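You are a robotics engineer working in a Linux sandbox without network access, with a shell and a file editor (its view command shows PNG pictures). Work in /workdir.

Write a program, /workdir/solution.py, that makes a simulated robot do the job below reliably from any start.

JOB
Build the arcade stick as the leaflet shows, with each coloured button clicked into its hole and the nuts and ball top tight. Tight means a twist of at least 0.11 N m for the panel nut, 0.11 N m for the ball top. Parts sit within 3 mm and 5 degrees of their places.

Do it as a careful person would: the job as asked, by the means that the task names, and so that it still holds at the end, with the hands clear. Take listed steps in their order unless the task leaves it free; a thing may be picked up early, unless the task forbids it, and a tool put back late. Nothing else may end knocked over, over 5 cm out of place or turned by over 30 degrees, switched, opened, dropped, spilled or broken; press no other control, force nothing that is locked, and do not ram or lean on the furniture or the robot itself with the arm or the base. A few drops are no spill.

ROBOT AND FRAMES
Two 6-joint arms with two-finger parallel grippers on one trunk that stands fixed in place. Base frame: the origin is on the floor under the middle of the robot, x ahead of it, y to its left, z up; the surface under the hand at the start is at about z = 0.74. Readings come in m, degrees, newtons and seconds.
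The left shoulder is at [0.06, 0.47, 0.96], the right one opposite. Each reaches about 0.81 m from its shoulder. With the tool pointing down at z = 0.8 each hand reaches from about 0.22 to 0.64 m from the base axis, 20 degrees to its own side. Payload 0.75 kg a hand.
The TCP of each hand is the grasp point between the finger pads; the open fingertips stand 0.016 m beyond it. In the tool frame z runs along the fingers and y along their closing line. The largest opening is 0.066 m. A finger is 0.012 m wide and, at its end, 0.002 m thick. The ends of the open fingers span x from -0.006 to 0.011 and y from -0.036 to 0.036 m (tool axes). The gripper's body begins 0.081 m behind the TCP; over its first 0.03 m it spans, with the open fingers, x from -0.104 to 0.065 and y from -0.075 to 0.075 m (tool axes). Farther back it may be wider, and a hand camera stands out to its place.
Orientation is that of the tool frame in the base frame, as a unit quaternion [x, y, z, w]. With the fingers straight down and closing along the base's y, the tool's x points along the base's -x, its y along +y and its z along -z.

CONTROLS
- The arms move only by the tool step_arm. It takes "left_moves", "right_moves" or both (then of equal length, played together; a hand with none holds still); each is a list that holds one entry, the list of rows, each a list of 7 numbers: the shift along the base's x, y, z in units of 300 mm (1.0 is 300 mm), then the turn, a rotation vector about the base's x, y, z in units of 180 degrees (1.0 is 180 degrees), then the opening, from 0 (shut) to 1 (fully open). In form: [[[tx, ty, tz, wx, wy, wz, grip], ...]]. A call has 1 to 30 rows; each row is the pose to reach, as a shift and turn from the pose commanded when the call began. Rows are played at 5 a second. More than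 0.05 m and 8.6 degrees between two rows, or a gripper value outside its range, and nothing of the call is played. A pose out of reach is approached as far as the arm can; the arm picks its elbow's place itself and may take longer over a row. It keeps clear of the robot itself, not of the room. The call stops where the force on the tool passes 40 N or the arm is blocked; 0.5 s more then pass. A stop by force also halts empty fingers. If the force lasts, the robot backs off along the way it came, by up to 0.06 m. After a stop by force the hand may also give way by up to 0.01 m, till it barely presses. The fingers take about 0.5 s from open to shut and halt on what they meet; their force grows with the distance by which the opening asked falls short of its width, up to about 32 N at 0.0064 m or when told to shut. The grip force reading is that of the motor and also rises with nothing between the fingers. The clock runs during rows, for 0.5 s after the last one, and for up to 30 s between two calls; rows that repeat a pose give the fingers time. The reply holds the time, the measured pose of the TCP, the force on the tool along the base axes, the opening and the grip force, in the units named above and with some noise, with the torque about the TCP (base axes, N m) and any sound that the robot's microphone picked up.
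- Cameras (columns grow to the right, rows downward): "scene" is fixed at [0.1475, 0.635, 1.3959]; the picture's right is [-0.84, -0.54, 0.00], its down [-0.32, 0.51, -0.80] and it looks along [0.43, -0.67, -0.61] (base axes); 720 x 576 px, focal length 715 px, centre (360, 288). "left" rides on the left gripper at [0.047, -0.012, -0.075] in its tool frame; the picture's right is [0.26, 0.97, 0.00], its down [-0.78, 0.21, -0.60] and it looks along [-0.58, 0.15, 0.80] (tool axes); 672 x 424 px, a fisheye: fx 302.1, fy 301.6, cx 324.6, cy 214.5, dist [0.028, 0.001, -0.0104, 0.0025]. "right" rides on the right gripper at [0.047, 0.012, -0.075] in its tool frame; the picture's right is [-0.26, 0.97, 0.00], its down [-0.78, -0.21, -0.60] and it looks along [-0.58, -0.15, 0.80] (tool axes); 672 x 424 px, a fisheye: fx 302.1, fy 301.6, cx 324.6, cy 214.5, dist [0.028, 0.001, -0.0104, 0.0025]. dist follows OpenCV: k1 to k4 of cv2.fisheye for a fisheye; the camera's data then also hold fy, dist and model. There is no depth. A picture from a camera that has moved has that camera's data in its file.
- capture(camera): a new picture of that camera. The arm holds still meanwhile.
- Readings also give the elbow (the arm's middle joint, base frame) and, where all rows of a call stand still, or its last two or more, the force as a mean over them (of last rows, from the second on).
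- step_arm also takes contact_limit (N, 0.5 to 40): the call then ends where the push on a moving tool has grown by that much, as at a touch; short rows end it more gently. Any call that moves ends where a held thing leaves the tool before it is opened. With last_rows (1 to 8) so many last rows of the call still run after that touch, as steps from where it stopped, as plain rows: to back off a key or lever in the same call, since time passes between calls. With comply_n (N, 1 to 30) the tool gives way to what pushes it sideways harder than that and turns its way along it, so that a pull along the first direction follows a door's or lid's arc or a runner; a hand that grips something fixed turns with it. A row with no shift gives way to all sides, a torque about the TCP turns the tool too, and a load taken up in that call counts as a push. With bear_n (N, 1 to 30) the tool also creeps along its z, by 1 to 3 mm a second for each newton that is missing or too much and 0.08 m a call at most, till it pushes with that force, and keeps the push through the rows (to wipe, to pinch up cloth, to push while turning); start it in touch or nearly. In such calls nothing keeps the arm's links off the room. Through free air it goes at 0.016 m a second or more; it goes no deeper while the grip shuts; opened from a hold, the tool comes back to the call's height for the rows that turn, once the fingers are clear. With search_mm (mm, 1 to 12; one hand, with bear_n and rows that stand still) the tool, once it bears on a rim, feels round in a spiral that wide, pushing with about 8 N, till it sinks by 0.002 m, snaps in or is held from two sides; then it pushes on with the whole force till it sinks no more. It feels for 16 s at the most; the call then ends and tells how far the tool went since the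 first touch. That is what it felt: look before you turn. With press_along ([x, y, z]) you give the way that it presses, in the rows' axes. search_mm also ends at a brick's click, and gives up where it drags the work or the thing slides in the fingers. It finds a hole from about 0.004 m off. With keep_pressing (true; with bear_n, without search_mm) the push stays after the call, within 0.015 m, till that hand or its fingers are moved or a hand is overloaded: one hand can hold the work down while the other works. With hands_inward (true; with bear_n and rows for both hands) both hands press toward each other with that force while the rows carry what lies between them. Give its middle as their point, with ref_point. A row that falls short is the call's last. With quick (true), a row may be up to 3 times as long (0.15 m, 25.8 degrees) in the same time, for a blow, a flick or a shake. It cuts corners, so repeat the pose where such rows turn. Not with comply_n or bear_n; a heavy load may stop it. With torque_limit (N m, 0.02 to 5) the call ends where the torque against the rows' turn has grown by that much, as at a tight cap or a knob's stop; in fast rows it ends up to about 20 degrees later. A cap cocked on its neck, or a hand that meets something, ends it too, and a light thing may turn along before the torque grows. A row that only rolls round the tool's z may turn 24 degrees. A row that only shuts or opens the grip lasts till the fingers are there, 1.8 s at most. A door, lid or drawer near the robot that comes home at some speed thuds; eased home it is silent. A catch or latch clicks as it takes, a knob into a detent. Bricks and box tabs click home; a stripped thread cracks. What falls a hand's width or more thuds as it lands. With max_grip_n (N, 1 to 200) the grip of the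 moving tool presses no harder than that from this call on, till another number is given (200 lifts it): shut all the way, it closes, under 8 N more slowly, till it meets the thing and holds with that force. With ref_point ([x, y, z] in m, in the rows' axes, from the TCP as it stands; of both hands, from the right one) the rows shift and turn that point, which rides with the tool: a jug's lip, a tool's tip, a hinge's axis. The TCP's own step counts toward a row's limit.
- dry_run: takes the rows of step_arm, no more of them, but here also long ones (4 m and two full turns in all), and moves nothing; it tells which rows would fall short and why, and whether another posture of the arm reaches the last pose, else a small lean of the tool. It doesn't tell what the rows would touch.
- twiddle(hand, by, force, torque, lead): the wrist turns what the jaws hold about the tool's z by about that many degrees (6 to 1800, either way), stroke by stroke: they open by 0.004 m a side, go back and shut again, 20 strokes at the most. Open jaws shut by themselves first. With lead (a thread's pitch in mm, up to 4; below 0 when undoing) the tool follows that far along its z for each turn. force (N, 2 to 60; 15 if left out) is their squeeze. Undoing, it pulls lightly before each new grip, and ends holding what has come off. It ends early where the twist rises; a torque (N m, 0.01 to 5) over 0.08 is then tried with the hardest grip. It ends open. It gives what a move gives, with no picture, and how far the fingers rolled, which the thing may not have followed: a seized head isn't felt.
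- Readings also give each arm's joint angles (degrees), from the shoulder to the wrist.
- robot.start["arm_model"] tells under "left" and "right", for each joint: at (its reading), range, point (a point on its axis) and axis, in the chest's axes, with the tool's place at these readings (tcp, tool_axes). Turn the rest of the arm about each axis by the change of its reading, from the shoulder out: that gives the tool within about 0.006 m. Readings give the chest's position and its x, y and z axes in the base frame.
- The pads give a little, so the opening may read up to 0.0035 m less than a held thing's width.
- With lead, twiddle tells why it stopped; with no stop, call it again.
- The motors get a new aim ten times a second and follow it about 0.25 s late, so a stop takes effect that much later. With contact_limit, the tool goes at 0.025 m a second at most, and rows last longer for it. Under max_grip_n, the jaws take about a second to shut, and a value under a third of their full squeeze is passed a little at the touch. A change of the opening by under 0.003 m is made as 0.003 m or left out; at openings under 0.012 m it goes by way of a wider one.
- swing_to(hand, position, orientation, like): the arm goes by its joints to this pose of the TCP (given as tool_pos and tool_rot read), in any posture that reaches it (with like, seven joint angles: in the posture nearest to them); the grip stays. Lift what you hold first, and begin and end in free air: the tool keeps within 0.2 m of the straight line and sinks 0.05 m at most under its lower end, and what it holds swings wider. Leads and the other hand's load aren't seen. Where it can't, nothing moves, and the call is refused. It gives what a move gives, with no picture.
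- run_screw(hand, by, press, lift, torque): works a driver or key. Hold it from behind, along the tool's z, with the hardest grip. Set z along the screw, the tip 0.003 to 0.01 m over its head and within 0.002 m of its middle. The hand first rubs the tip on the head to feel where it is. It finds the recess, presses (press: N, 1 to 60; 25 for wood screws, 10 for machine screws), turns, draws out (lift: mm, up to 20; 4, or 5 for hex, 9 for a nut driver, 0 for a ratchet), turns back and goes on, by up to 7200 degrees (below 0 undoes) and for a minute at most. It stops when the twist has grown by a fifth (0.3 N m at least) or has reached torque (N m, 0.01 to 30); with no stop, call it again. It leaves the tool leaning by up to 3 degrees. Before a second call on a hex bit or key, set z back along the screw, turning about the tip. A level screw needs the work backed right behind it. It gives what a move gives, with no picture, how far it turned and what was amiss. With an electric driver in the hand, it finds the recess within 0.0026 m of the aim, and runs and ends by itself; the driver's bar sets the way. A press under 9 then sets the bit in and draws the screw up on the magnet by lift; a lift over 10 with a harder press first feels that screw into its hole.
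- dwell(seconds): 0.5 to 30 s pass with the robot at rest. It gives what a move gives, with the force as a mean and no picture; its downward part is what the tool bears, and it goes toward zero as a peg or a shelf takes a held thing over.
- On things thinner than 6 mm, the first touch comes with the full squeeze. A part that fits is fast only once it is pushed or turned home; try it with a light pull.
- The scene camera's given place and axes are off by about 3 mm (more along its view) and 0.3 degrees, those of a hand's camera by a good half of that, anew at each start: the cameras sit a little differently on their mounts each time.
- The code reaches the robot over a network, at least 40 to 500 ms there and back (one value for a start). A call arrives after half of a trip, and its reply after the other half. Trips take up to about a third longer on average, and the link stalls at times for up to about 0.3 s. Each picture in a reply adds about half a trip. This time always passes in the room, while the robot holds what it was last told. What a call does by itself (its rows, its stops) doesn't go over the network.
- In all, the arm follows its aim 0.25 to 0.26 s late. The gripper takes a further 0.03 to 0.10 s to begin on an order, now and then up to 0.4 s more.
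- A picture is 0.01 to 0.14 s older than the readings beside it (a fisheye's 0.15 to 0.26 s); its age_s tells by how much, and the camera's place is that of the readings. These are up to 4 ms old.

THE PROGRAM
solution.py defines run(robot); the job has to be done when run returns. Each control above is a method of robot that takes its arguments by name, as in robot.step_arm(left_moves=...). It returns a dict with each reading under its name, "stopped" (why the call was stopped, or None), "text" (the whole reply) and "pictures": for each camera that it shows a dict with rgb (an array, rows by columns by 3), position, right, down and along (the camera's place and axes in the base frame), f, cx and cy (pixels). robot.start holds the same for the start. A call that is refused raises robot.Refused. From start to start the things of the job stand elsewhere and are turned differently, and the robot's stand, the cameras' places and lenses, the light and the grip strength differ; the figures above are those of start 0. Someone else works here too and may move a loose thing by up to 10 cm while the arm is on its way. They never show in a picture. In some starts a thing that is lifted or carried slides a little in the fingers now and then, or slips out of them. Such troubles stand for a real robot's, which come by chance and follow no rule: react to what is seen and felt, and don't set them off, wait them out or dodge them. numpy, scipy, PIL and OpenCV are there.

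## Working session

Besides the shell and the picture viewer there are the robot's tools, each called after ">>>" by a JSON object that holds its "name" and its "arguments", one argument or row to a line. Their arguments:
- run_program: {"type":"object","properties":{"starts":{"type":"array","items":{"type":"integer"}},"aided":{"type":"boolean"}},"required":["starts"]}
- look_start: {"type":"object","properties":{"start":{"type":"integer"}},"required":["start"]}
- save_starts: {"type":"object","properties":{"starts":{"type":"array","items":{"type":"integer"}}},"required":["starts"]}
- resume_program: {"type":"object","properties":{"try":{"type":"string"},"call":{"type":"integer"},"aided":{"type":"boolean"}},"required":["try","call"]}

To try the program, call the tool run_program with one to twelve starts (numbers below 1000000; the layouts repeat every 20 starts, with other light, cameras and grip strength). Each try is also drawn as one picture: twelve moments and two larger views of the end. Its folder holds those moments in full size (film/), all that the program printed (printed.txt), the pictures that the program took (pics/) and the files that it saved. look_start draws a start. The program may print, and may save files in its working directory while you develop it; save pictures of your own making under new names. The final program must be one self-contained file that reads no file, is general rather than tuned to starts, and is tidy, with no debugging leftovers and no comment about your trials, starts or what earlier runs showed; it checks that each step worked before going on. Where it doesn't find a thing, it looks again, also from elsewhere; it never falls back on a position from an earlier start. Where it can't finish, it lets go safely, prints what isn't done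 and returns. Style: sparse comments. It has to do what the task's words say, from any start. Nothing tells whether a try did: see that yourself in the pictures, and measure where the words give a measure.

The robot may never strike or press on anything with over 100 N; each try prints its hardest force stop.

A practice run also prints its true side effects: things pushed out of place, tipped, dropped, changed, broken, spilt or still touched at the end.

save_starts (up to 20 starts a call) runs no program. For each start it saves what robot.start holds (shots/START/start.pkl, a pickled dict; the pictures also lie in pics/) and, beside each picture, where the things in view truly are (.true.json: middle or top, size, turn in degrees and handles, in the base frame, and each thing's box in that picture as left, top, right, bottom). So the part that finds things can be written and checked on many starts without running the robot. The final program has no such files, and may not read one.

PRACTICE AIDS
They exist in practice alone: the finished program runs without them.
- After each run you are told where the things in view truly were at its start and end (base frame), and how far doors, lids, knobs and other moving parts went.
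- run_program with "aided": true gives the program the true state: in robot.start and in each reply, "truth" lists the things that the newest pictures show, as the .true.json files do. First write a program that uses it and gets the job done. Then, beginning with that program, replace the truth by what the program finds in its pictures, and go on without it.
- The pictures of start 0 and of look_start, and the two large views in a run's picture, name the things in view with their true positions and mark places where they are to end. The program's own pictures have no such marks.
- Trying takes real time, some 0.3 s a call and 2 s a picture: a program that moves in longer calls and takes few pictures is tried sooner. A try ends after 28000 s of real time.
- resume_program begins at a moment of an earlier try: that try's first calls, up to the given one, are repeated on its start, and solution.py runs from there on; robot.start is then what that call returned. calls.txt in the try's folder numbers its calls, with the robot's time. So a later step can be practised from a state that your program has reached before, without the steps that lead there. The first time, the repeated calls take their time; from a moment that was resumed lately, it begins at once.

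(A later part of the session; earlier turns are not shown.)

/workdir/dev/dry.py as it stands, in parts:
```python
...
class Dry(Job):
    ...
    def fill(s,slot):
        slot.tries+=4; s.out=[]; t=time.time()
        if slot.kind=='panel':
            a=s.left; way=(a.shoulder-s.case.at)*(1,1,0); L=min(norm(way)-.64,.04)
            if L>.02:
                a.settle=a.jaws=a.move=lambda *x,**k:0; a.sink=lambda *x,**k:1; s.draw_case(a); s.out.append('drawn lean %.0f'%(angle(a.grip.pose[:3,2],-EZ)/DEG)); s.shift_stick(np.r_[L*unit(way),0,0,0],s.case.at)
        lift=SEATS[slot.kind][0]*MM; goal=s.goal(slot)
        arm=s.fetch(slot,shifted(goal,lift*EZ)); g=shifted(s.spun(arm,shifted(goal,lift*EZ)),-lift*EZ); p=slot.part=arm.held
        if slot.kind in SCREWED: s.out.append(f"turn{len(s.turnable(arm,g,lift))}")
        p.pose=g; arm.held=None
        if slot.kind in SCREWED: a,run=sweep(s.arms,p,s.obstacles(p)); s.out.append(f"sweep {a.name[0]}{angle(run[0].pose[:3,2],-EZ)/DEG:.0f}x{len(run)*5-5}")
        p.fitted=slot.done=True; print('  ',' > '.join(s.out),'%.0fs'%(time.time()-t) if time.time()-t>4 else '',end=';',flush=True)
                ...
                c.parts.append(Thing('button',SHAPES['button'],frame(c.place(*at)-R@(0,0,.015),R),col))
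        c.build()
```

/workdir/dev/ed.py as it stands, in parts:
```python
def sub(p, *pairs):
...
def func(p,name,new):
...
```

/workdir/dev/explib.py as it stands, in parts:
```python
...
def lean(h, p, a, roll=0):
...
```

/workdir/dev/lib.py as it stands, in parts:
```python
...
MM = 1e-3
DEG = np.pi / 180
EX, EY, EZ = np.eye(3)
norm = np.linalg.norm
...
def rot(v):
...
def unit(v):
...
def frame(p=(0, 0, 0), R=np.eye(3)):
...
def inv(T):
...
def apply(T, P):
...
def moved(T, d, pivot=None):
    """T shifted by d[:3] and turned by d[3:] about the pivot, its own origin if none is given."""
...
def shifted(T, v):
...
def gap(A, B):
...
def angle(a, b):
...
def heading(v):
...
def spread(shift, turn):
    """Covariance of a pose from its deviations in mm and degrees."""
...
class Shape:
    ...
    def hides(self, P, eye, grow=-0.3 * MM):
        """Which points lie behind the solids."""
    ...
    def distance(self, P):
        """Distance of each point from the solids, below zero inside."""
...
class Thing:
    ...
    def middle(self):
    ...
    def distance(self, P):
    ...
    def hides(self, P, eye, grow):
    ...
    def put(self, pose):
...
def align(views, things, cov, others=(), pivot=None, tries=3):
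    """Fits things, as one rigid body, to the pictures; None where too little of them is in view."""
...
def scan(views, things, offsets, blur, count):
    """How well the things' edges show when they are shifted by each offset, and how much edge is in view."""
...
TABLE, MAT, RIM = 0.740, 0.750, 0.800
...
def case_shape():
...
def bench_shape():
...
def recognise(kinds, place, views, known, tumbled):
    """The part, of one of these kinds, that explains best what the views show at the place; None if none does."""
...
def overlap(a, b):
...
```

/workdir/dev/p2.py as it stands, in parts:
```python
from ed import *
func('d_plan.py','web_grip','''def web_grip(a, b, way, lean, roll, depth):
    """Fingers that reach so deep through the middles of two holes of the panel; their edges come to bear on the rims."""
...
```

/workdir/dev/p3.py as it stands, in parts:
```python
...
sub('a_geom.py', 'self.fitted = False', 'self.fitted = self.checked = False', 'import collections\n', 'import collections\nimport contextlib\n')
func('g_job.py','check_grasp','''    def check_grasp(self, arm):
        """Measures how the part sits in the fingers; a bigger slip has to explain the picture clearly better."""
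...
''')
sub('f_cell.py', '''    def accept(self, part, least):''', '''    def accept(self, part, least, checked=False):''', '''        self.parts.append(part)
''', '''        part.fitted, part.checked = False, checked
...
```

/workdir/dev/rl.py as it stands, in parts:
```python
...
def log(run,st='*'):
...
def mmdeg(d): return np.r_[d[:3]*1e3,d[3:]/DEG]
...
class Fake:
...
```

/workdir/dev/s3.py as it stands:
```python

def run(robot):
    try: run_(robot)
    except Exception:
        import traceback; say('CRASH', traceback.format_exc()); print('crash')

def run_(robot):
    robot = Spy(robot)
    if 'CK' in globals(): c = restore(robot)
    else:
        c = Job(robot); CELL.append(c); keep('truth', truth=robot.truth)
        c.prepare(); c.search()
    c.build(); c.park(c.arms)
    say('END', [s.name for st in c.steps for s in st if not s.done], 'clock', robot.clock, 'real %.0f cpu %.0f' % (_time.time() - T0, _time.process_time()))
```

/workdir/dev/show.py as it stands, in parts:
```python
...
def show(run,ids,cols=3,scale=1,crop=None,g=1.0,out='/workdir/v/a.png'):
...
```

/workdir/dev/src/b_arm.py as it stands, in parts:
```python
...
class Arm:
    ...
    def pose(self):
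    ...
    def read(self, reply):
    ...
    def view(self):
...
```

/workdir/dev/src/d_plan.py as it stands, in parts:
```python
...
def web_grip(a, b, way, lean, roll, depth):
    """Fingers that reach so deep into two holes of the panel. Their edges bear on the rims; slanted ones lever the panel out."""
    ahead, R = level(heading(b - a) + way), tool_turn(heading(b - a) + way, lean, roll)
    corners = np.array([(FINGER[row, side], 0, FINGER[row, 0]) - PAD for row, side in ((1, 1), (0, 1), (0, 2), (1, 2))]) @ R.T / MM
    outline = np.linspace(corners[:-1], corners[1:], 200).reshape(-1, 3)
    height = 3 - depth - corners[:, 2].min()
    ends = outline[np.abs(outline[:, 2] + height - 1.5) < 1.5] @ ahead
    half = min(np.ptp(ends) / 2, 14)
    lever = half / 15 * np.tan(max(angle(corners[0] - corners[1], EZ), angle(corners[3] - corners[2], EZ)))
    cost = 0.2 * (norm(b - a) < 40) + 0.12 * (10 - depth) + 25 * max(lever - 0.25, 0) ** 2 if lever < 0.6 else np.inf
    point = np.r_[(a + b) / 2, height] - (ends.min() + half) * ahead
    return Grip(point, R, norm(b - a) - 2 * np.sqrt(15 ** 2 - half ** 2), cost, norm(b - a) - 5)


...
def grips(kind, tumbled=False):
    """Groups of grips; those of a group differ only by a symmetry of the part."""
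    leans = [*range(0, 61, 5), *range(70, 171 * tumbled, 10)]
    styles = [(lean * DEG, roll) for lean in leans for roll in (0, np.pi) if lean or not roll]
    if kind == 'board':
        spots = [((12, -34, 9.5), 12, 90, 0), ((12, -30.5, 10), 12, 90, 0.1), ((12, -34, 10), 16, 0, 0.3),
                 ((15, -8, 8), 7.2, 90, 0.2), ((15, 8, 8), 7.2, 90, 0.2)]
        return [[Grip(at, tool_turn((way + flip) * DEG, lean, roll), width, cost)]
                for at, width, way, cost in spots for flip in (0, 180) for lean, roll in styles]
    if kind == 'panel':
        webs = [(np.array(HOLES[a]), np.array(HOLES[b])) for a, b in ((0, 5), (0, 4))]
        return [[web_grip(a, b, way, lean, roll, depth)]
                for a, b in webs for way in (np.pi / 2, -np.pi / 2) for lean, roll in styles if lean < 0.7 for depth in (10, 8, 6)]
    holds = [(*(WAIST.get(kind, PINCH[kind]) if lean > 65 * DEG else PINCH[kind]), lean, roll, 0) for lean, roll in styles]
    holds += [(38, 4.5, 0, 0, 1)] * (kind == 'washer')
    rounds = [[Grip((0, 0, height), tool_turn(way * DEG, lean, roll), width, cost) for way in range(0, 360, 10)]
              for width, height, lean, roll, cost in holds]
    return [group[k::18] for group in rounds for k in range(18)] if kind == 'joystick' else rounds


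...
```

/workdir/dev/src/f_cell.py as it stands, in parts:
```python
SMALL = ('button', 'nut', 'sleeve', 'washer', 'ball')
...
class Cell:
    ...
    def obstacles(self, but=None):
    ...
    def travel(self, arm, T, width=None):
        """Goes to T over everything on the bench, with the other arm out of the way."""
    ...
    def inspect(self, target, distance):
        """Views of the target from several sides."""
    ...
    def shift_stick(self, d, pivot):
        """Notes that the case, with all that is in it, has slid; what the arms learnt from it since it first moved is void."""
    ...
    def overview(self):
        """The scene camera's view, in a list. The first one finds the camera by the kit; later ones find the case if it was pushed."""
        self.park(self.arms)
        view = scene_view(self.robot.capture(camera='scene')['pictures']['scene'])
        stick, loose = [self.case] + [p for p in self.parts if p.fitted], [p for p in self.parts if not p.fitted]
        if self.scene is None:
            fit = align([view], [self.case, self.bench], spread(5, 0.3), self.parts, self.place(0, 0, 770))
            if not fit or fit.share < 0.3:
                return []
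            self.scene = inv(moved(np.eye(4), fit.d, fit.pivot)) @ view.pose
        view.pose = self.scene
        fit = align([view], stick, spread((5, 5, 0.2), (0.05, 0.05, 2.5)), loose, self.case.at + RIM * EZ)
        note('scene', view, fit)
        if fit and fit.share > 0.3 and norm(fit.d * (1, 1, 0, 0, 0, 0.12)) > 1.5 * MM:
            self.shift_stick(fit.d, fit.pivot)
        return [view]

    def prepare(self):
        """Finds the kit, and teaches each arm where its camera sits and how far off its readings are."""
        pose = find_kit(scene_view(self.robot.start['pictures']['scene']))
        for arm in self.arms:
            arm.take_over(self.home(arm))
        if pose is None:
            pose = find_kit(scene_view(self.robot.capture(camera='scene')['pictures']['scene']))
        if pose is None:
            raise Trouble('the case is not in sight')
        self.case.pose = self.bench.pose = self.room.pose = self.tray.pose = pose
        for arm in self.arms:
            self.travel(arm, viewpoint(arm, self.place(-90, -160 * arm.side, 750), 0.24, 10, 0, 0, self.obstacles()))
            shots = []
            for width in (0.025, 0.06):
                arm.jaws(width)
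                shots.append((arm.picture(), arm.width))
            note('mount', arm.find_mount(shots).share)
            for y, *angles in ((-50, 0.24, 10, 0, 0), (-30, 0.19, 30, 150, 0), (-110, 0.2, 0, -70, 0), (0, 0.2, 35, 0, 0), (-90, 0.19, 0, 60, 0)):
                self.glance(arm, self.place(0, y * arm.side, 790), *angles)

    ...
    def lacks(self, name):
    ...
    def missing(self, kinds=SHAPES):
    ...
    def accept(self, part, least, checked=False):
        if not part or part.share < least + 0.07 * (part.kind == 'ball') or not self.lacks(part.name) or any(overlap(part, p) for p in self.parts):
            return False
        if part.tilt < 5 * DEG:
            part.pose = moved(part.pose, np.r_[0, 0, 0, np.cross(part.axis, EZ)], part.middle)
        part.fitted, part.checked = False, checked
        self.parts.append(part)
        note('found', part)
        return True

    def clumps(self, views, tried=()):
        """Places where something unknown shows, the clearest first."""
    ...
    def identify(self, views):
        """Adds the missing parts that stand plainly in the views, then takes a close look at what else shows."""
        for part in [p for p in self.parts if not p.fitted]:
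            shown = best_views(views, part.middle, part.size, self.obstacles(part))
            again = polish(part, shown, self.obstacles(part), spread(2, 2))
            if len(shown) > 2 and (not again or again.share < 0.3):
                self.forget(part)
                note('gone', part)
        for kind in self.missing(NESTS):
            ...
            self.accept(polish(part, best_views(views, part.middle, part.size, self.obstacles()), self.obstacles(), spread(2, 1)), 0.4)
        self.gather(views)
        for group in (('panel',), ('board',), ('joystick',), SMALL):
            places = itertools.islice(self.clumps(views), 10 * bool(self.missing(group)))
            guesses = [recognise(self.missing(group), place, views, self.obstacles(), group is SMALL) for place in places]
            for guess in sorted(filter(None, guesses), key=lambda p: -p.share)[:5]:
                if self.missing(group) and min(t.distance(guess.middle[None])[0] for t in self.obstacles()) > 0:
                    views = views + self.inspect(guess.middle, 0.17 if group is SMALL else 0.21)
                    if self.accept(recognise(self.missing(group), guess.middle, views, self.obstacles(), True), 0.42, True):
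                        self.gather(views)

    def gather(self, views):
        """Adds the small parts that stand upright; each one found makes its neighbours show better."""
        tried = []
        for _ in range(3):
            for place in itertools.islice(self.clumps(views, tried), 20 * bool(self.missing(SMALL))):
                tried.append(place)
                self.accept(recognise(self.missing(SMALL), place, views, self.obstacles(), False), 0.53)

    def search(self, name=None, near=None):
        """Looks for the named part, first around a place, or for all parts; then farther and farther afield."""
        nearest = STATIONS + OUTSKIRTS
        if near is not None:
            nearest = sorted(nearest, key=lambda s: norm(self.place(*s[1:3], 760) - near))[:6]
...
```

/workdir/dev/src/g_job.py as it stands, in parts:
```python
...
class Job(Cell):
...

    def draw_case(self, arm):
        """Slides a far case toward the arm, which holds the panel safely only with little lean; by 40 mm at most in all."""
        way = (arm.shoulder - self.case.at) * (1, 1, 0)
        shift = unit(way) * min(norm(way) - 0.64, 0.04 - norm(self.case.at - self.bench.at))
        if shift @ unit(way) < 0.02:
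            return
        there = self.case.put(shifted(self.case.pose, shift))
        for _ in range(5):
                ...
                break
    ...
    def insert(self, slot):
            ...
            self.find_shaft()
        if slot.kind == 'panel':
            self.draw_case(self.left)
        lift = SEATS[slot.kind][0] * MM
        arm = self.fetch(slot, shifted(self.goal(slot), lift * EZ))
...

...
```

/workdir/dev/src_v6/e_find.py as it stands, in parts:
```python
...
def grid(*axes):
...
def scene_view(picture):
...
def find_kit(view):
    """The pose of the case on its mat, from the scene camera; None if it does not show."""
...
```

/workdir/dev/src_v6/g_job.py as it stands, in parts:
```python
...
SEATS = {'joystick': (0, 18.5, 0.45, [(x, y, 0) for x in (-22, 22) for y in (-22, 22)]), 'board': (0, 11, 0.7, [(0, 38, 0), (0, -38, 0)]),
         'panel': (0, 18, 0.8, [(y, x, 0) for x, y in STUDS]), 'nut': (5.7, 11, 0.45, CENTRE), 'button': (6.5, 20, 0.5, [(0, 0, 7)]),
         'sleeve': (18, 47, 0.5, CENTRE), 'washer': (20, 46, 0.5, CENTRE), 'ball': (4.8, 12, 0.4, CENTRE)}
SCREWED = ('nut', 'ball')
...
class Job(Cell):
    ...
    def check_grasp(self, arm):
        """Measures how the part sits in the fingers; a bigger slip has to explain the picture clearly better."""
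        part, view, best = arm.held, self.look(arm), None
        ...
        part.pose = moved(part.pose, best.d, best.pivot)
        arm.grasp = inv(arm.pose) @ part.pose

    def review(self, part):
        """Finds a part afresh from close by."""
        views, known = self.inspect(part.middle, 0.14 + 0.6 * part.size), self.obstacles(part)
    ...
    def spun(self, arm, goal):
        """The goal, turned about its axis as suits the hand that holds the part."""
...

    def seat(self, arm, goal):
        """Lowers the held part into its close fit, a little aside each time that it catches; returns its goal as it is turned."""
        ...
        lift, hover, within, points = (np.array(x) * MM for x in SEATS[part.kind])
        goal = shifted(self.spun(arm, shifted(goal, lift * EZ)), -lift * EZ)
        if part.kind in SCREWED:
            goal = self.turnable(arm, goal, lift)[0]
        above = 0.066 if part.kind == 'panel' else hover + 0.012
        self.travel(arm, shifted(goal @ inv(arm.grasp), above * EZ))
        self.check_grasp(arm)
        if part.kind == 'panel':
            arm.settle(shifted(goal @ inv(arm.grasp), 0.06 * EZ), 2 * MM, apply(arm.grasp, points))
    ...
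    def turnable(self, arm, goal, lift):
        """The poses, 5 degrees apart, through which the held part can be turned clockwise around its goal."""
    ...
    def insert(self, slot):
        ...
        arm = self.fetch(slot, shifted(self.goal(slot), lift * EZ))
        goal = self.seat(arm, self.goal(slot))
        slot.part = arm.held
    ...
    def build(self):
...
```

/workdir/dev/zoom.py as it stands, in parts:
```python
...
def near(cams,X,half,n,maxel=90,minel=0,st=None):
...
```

View /workdir/v/a.png

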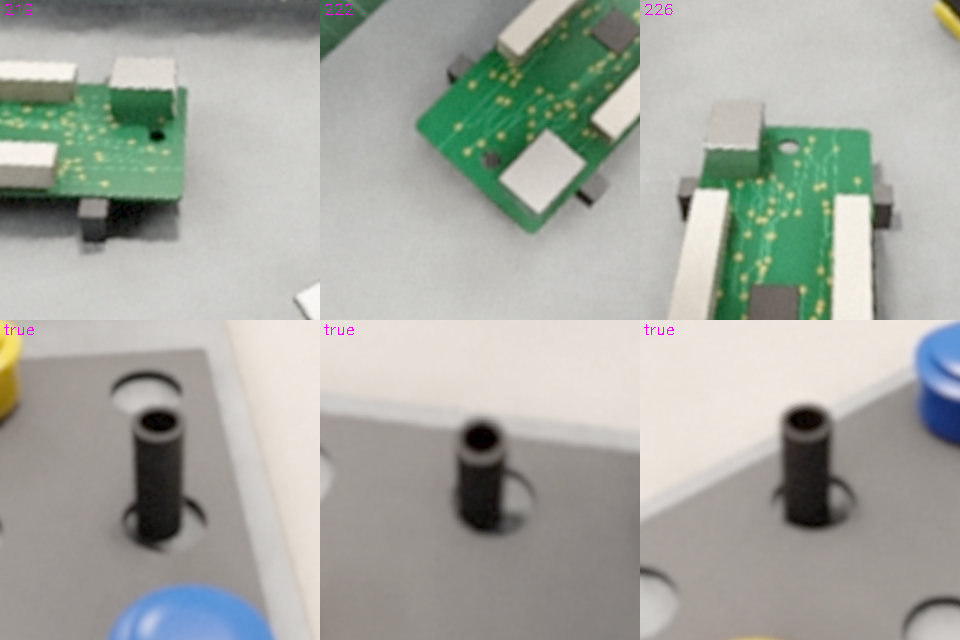

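```bash
cd /workdir/dev; cp -r src src_v7; python3 - <<'E'
from ed import *
sub('f_cell.py',
"""        if not part or part.share < least + 0.07 * (part.kind == 'ball') or not self.lacks(part.name) or any(overlap(part, p) for p in self.parts):
            return False
""",
"""        if not part or not self.lacks(part.name):
            return False
        plain = part.kind == 'ball' or part.kind == 'sleeve' and part.tilt > 45 * DEG
        if part.share < least + 0.07 * plain or any(overlap(part, p) or p.hides(part.middle[None], part.middle + EZ, 0) for p in self.parts):
            return False
""",
"""        self.gather(views)
        for group in (('panel',), ('board',), ('joystick',), SMALL):
            places = itertools.islice(self.clumps(views), 10 * bool(self.missing(group)))
            guesses = [recognise(self.missing(group), place, views, self.obstacles(), group is SMALL) for place in places]
            for guess in sorted(filter(None, guesses), key=lambda p: -p.share)[:5]:
                if self.missing(group) and min(t.distance(guess.middle[None])[0] for t in self.obstacles()) > 0:
                    views = views + self.inspect(guess.middle, 0.17 if group is SMALL else 0.21)
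                    if self.accept(recognise(self.missing(group), guess.middle, views, self.obstacles(), True), 0.42, True):
                        self.gather(views)
""",
"""        doubtful = self.gather(views)
        for group in (('panel',), ('board',), ('joystick',), SMALL):
            places, tried = itertools.islice(self.clumps(views), 10 * bool(self.missing(group))), []
            guesses = [recognise(self.missing(group), place, views, self.obstacles(), group is SMALL) for place in places]
            for guess in sorted(filter(None, guesses + doubtful * (group is SMALL)), key=lambda p: -p.share):
                new = all(t.distance(guess.middle[None])[0] > 0 for t in self.obstacles() + tried)
                if new and len(tried) < 6 and self.missing(group) and (self.lacks(guess.name) or guess.tilt > 20 * DEG):
                    tried.append(guess)
                    views = views + self.inspect(guess.middle, 0.17 if group is SMALL else 0.21)
                    if self.accept(recognise(self.missing(group), guess.middle, views, self.obstacles(), True), 0.42, True):
                        self.gather(views)
""")
func('f_cell.py','gather','''
    def gather(self, views):
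        """Adds the small parts that stand upright, each of which makes its neighbours show better; returns the near misses."""
        tried, doubtful = [], []
        for _ in range(3):
            for place in itertools.islice(self.clumps(views, tried), 20 * bool(self.missing(SMALL))):
                tried.append(place)
                guess = recognise(self.missing(SMALL), place, views, self.obstacles(), False)
                if guess and not self.accept(guess, 0.53) and guess.share > 0.35:
                    doubtful.append(guess)
        return doubtful
''')
sub('d_plan.py',
"cost = 0.2 * (norm(b - a) < 40) + 0.12 * (10 - depth) + 25 * max(lever - 0.25, 0) ** 2","cost = 0.2 * (norm(b - a) < 40) + 0.2 * (10 - depth) + 16 * max(lever - 0.25, 0) ** 2",
"((12, -30.5, 10), 12, 90, 0.1)","((12, -30.5, 10), 12, 90, 0.5)")
sub('g_job.py',
'''    def draw_case(self, arm):
        """Slides a far case toward the arm, which holds the panel safely only with little lean; by 40 mm at most in all."""
        way = (arm.shoulder - self.case.at) * (1, 1, 0)
        shift = unit(way) * min(norm(way) - 0.64, 0.04 - norm(self.case.at - self.bench.at))
        if shift @ unit(way) < 0.02:
            return
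''','''    def draw_case(self, arm, far):
        """Slides a far case nearer, by 38 mm at most in all: wide parts are held safely only with little lean."""
        left = 0.038 - norm(self.case.at - self.bench.at)
        if left < 0.02 or norm((arm.shoulder - self.case.at)[:2]) < far:
            return
        shift = left * unit(arm.shoulder * (1, 0.55, 0) - self.case.at)
''',
"""        if slot.kind == 'panel':
            self.draw_case(self.left)
""","""        if slot.kind in ('board', 'panel'):
            self.draw_case(self.left, 0.705 if slot.kind == 'board' else 0.67)
""")
s=open('dry.py').read()
a=s.index("        if slot.kind=='panel':\n"); b=s.index("        lift=SEATS")
s=s[:a]+"""        if slot.kind in ('panel','board'):
            a=s.left; far=.705 if slot.kind=='board' else .67
            if norm((a.shoulder-s.case.at)[:2])>far and norm(s.case.at-s.bench.at)<.018:
                a.grip=None; a.settle=a.jaws=a.move=lambda *x,**k:0; a.sink=lambda *x,**k:1; s.draw_case(a,far)
                if a.grip: s.out.append('drawn lean %.0f'%(angle(a.grip.pose[:3,2],-EZ)/DEG)); s.shift_stick(np.r_[.038*unit(a.shoulder*(1,.55,0)-s.case.at),0,0,0],s.case.at)
                else: s.out.append('NOT DRAWN')
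"""+s[b:]
s=s.replace("        c.build()","        if (run,st)==(37,0): c.parts[-1].pose=frame(c.place(62,-233,750))\n        c.build()")
open('dry.py','w').write(s)
E
./mk.sh common.py s3.py; (python3 dry.py "[(37,0),(37,9)]" > o1.txt 2>&1 & python3 dry.py "[(37,4),(37,13)]" > o2.txt 2>&1; wait); cat o1.txt o2.txt
```

```text
== 0
   joy[-229  -13]t12 l42 ;   red[-112  -86]t0 r10 > drawn lean 30 > boa[-149   90]t0 l15 > boa[-170   60]t0 r20 5s;   pan[-35 238]t0 l30 w16.3 c1.37 ;   nut[ -94 -185]t0 r10 > turn13 > sweep r0x180 ;   nut[-105 -286]t0 r40 > turn13 > sweep r40x80 ;   nut[-156 -264]t0 r55 > turn4 > sweep l0x180 ;   nut[-100 -381]t5 r3 > nut[-170  -80]t0 l35 > turn13 > sweep l30x70 ;   blu[  64 -291]t0 r45 ;   red[-170  -20]t0 r40 ;   yel[  11 -182]t0 r35 ;   whi[ -41 -182]t0 r30 ;   whi[-148 -385]t0 r40 ;   yel[-173 -312]t0 r35 ;   blu[  74 -368]t0 r30 ;   red[ -41 -236]t0 r20 ;   sle[  62 -233]t0 r55 ;   was[-167 -165]t0 r55 ;   bal[   4 -365]t0 r60 > turn4 > sweep l30x110 ;
== 9
   joy[-163  -48]t0 r25 ;   boa[-149   90]t0 r10 ;   drawn lean 20 > pan[-35 238]t0 l25 w17.7 c0.51 ;   nut[-102 -194]t0 r0 > turn13 > sweep r0x180 ;   nut[-103 -305]t0 r10 > turn13 > sweep r10x180 ;   nut[ -54 -369]t0 r25 > turn13 > sweep l0x180 ;   nut[  59 -373]t0 r45 > turn7 > sweep l15x120 ;   blu[  63 -291]t0 r15 ;   red[ -41 -236]t0 r15 ;   yel[  11 -236]t0 r10 ;   whi[  63 -236]t0 r5 ;   whi[ -94 -240]t0 r10 ;   yel[-139 -366]t0 r10 ;   blu[   3 -366]t0 r5 ;   red[-165 -289]t0 r0 ;   sle[  69 -148]t0 r25 ;   was[-167 -165]t0 r25 ;   bal[-166 -239]t0 r30 > turn13 > sweep l10x130 ;
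== 4
   joy[-240   95]t13 l14 ;   boa[-150   90]t0 r20 ;   sle[-142 -105]t0 r5 > drawn lean 20 > pan[-35 238]t0 l25 w17.7 c0.51 ;   nut[ -93 -148]t0 r5 > turn13 > sweep r0x180 ;   nut[-103 -199]t0 r25 > turn13 > sweep r25x100 ;   nut[-160 -300]t0 r45 > turn13 > sweep l0x180 ;   nut[-103 -306]t0 r0 > nut[-170  -80]t0 l25 > turn13 > sweep l25x120 5s;   blu[  64 -182]t0 r35 ;   red[ -41 -237]t0 r30 ;   yel[  11 -182]t0 r25 ;   whi[-105 -260]t0 r15 ;   whi[  13 -366]t0 r25 ;   yel[ -19 -366]t82 r42 > yel[-170  -80]t0 r25 4s;   blu[  71 -387]t180 r40 > blu[-120 -220]t82 r37 > blu[-170  -80]t0 r15 13s;   red[  11 -290]t0 r10 ;   sle[-170  -20]t0 l15 ;   was[-167 -165]t0 r45 ;   bal[-154 -367]t0 r45 > turn13 > sweep l15x130 ;
== 13
   joy[-234    6]t0 l25 ;   boa[-149   90]t0 r20 ;   nut[-122  -99]t0 r5 > sle[ -51 -139]t0 r5 > drawn lean 20 > pan[-35 238]t0 l25 w17.7 c0.51 ;   nut[-170  -20]t0 r5 > turn13 > sweep r0x180 ;   nut[ -93 -225]t0 r25 > turn13 > sweep r25x100 ;   nut[-133 -300]t0 r45 > turn12 > sweep l0x180 ;   nut[  68 -376]t0 r10 > nut[-170  -20]t0 l20 > turn13 > sweep l25x120 4s;   blu[  63 -182]t0 r35 ;   red[ -76 -352]t0 r30 ;   yel[  11 -182]t0 r25 ;   whi[ -41 -182]t0 r20 ;   whi[-106 -151]t0 r30 ;   yel[ -17 -373]t0 r25 ;   blu[  63 -291]t0 r20 ;   red[-154 -349]t0 r10 ;   sle[-170  -80]t0 l25 ;   was[-167 -165]t0 r45 ;   bal[ -79 -290]t0 r45 > turn11 > sweep l15x130 ;
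```

```bash
cd /workdir/dev; grep -h " scene" /workdir/runs/03[67]_start*/out.txt | sed -E 's/ +/ /g' | awk '{print substr($NF,1,4)}' | tr '\n' ' '; echo; grep -c "BAD" /workdir/runs/037_start*/out.txt; grep -h "gone" /workdir/runs/03[5-7]_start*/out.txt; cat t70.py; ls /workdir/runs | tail -30; cat /workdir/runs/037_start7/*.txt | grep -i -E "moved|someone|disturb" | head
```

```text
0.56 0.70 0.64 0.62 0.57 0.64 0.57 0.56 0.82 0.69 0.64 0.62 0.57 0.63 0.55 
/workdir/runs/037_start0/out.txt:1
/workdir/runs/037_start12/out.txt:5
/workdir/runs/037_start13/out.txt:2
/workdir/runs/037_start17/out.txt:7
/workdir/runs/037_start3/out.txt:5
/workdir/runs/037_start4/out.txt:2
/workdir/runs/037_start7/out.txt:5
/workdir/runs/037_start9/out.txt:2
from rl import *
import sys
run,st,name=int(sys.argv[1]),sys.argv[2],sys.argv[3]
last=None
for t,n,kw in log(run,st):
    tr = kw.get('truth') if t=='truth' else kw['reply'].get('truth') if t=='call' else None
    if tr:
        c=[(x['name'],x['centre'],x['yaw'],x['tilt']) for x in tr if name in x['name']]
        if c and c!=last: print(n,c); last=c
030_start49
030_start50
031_start17
031_start4
032_start17
032_start2
032_start4
033_start4
034_start0
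034_start17
034_start7
034_start9
035_start7
036_start0
036_start12
036_start13
036_start17
036_start3
036_start4
036_start7
036_start9
037_start0
037_start12
037_start13
037_start17
037_start3
037_start4
037_start7
037_start9
038_start4
```

```bash
cd /workdir/dev; cat > t82.py <<'E'
from rl import *
import sys
# jumps of things far from both hands
for d in sorted(glob.glob(f'/workdir/runs/0{sys.argv[1]}_start*')):
    run,st=int(d.split('/')[-1][:3]),d.split('start')[-1]; known=[]; out=[]; near=[]
    for t,n,kw in log(run,st):
        tr = kw.get('truth') if t=='truth' else kw['reply'].get('truth') if t=='call' else None
        if t=='call' and 'left_tool_pos' in kw['reply']:
            for h in ('left','right'): near.append(np.array(kw['reply'][h+'_tool_pos']))
        for x in tr or ():
            c=np.array(x['centre']); same=[k for k in known if k[0]==x['name']]
            if same and min(norm(k[1]-c) for k in same)<.004: continue
            if same and (not near or min(norm(p-c) for p in near[-40:])>.04) and n>20: out.append((n,x['name'],x['centre'],round(min(norm(k[1]-c) for k in same),3)))
            known.append((x['name'],c))
    print(d[-12:],out[:8])
E
python3 t82.py "3[67]"
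```

```text
s/036_start0 []
/036_start12 []
/036_start13 []
/036_start17 [(160, 'red arcade button', [0.511, -0.3, 0.765], np.float64(0.075))]
s/036_start3 []
s/036_start4 [(36, 'red arcade button', [0.561, -0.3, 0.765], np.float64(0.075))]
s/036_start7 []
s/036_start9 []
s/037_start0 [(148, 'red arcade button', [0.488, -0.096, 0.765], np.float64(0.166))]
/037_start12 [(519, 'encoder board', [0.401, -0.094, 0.771], np.float64(0.004)), (519, 'panel nut', [0.387, -0.169, 0.81], np.float64(0.005)), (580, 'encoder board', [0.398, -0.09, 0.77], np.float64(0.005)), (580, 'joystick unit', [0.447, 0.01, 0.801], np.float64(0.005)), (580, 'top panel', [0.446, -0.059, 0.801], np.float64(0.006)), (580, 'panel nut', [0.512, -0.162, 0.809], np.float64(0.005)), (584, 'red arcade button', [0.461, -0.349, 0.765], np.float64(0.146)), (1009, 'panel nut', [0.508, 0.047, 0.809], np.float64(0.004))]
/037_start13 []
/037_start17 [(162, 'red arcade button', [0.511, -0.3, 0.765], np.float64(0.075))]
s/037_start3 []
s/037_start4 [(36, 'red arcade button', [0.561, -0.3, 0.765], np.float64(0.075)), (229, 'encoder board', [0.401, 0.078, 0.871], np.float64(0.082))]
s/037_start7 [(206, 'encoder board', [0.3, 0.079, 0.788], np.float64(0.022)), (208, 'encoder board', [0.3, 0.078, 0.869], np.float64(0.081)), (209, 'encoder board', [0.403, -0.04, 0.792], np.float64(0.157)), (211, 'encoder board', [0.402, -0.04, 0.781], np.float64(0.011)), (217, 'encoder board', [0.402, -0.04, 0.775], np.float64(0.006)), (218, 'encoder board', [0.402, -0.04, 0.771], np.float64(0.004)), (402, 'panel nut', [0.381, -0.113, 0.809], np.float64(0.004)), (511, 'top panel', [0.448, -0.014, 0.801], np.float64(0.005))]
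s/037_start9 []
```

```bash
cd /workdir/dev; grep -h "BAD" /workdir/runs/037_start*/out.txt | sed -E 's/ sd \[[^]]*\]//; s/ +/ /g; s/\[ /[/g; s/ \]/]/g; s/innov \[[^]]*\]//' | cut -c1-100
```

```text
135 look right [-25.73 -344.76 824.63]  n 117 sh 0.42 BAD
244 look left [-32.55 245.64 800.2] BAD
251 look left [-32.84 245.54 794.52] BAD
254 look left [6.58 -2.16 869.08] BAD
265 look left [7.49 -3.38 825.78] BAD
275 look left [7.95 -5.62 845.22]  n 25 sh 0.74 BAD
239 look left [-32.6 244.56 799.46] BAD
247 look left [-32.28 244.22 793.81] BAD
123 look right [-298.49 -27.62 830.27] BAD
136 look right [-296.67 -28.92 796.97] BAD
300 look left [-31.82 245.49 802.06] BAD
309 look left [-34. 246.69 795.52] BAD
312 look left [6.64 -2.17 870.73] BAD
327 look left [7.17 -4.23 828.77] BAD
344 look left [5.91 -4.26 847.15]  n 32 sh 0.59 BAD
241 look left [-31.61 244.12 801.62] BAD
248 look left [-31.34 242.9 795.78] BAD
251 look left [5.69 -3. 871.57] BAD
260 look left [7.83 -3.6 825.72]  n 26 sh 0.65 BAD
269 look left [7.58 -4.75 848.06]  n 34 sh 0.67 BAD
255 look left [-32.25 244.03 801.43] BAD
262 look left [-32.21 245.31 793.66] BAD
232 look left [-31.32 244.97 801.64] BAD
240 look left [-31.14 244.86 796.53] BAD
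243 look left [6.91 -2.45 872.91] BAD
253 look left [7.65 -4.45 825.58]  n 24 sh 0.55 BAD
265 look left [7.87 -6.52 846.24]  n 30 sh 0.74 BAD
200 look left [-30.77 244. 799.79] BAD
208 look left [-31.46 244.86 794.33] BAD
```

```bash
cd /workdir/dev; python3 - <<'E'
from ed import *
func('e_find.py','find_kit','''
def locate(view, things, centres):
    """The pose on the table, near one of the centres, that lays the things on the scene's picture; None if they do not show."""
    offsets = grid(*[np.arange(-0.08, 0.08, 0.005)] * 2, [0])
    found = []
    for centre, yaw in itertools.product(centres, np.arange(-30, 31, 3) * DEG):
        pose = frame(centre, rot(EZ * yaw))
        score = scan([view], [t.put(pose @ t.pose) for t in things], offsets, 3, 150)[0]
        found.append((score.max(), shifted(pose, offsets[score.argmax()])))
    pose = max(found, key=lambda f: f[0])[1]
    fit = align([view], [t.put(pose @ t.pose) for t in things], spread((5, 5, 3), (0.3, 0.3, 2)), pivot=pose[:3, 3] + MAT * EZ)
    if not fit or fit.share < 0.25:
        return None
    pose = moved(pose, fit.d, fit.pivot)
    return frame(apply(pose, MAT * EZ) * (1, 1, 0), rot(EZ * heading(pose[:3, 0])))
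''')
sub('f_cell.py',
"""        view.pose = self.scene
        fit = align(""","""        view.pose = self.scene
        fit = align(""",
"""        if fit and fit.share > 0.3 and norm(fit.d * (1, 1, 0, 0, 0, 0.12)) > 1.5 * MM:
            self.shift_stick(fit.d, fit.pivot)
""","""        if not fit or fit.share < 0.35:
            pose = locate(view, [t.put(inv(self.case.pose) @ t.pose) for t in stick], self.case.at + grid((-0.06, 0.06), (-0.06, 0.06), [0]))
            if pose is not None:
                self.shift_stick(gap(pose, self.case.pose), self.case.at)
        elif norm(fit.d * (1, 1, 0, 0, 0, 0.12)) > 1.5 * MM:
            self.shift_stick(fit.d, fit.pivot)
""",
"""        pose = find_kit(scene_view(self.robot.start['pictures']['scene']))
""","""        kit, centres = [self.case, self.bench], grid((0.42, 0.58), (-0.16, 0, 0.16), [0])
        pose = locate(scene_view(self.robot.start['pictures']['scene']), kit, centres)
""",
"pose = find_kit(scene_view(self.robot.capture(camera='scene')['pictures']['scene']))","pose = locate(scene_view(self.robot.capture(camera='scene')['pictures']['scene']), kit, centres)")
sub('g_job.py',
'''        """Measures how the part sits in the fingers; a bigger slip has to explain the picture clearly better."""''',
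'''        """Measures how the part sits in the fingers, and returns the view. A bigger slip has to explain it clearly better."""''',
"""        arm.grasp = inv(arm.pose) @ part.pose

    def comes""","""        arm.grasp = inv(arm.pose) @ part.pose
        return view

    def comes""",
"    def seat(self, arm, goal):","    def seat(self, arm, slot):",
"""        goal = shifted(self.spun(arm, shifted(goal, lift * EZ)), -lift * EZ)
        if part.kind in SCREWED:
            goal = self.turnable(arm, goal, lift)[0]
        above = 0.066 if part.kind == 'panel' else hover + 0.012
        self.travel(arm, shifted(goal @ inv(arm.grasp), above * EZ))
        self.check_grasp(arm)
""","""        for last in (part.kind == 'panel', True):
            goal = shifted(self.spun(arm, shifted(self.goal(slot), lift * EZ)), -lift * EZ)
            if part.kind in SCREWED:
                goal = self.turnable(arm, goal, lift)[0]
            self.travel(arm, shifted(goal @ inv(arm.grasp), (0.066 if part.kind == 'panel' else hover + 0.012) * EZ))
            if self.check_grasp(arm).sure or last:
                break
            self.overview()
""",
"goal = self.seat(arm, self.goal(slot))","goal = self.seat(arm, slot)")
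E
./mk.sh common.py s3.py; cat > t83.py <<'E'
from rl import *
import time
for st in (0,7,9):
    s=Fake(st).start; v=scene_view(s['pictures']['scene']); t=time.time()
    kit=[Thing('c',case_shape(),frame()),Thing('b',bench_shape(),frame())]
    p=locate(v,kit,grid((0.42,0.58),(-0.16,0,0.16),[0])); print(p[:3,3],time.time()-t)
    for off in ((.09,0,0),(-.05,.08,0)):
        q=locate(v,kit[:1],p[:3,3]+off+grid((-.06,.06),(-.06,.06),[0])); print('  ',None if q is None else mmdeg(gap(q,p)))
E
python3 t83.py
```

```text
[ 0.6 -0.   0. ] 2.0539987087249756
   [ 2.29 -3.78  0.    0.    0.   -0.41]
   [ 2.29 -3.78  0.    0.    0.   -0.41]
[ 0.45 -0.01  0.  ] 1.7537574768066406
   [-1.75  0.59  0.    0.    0.   -0.08]
   [-1.75  0.59  0.    0.    0.   -0.08]
[ 0.5  -0.06  0.  ] 1.6571905612945557
   [0.09 0.19 0.   0.   0.   0.22]
   [0.09 0.19 0.   0.   0.   0.22]
```

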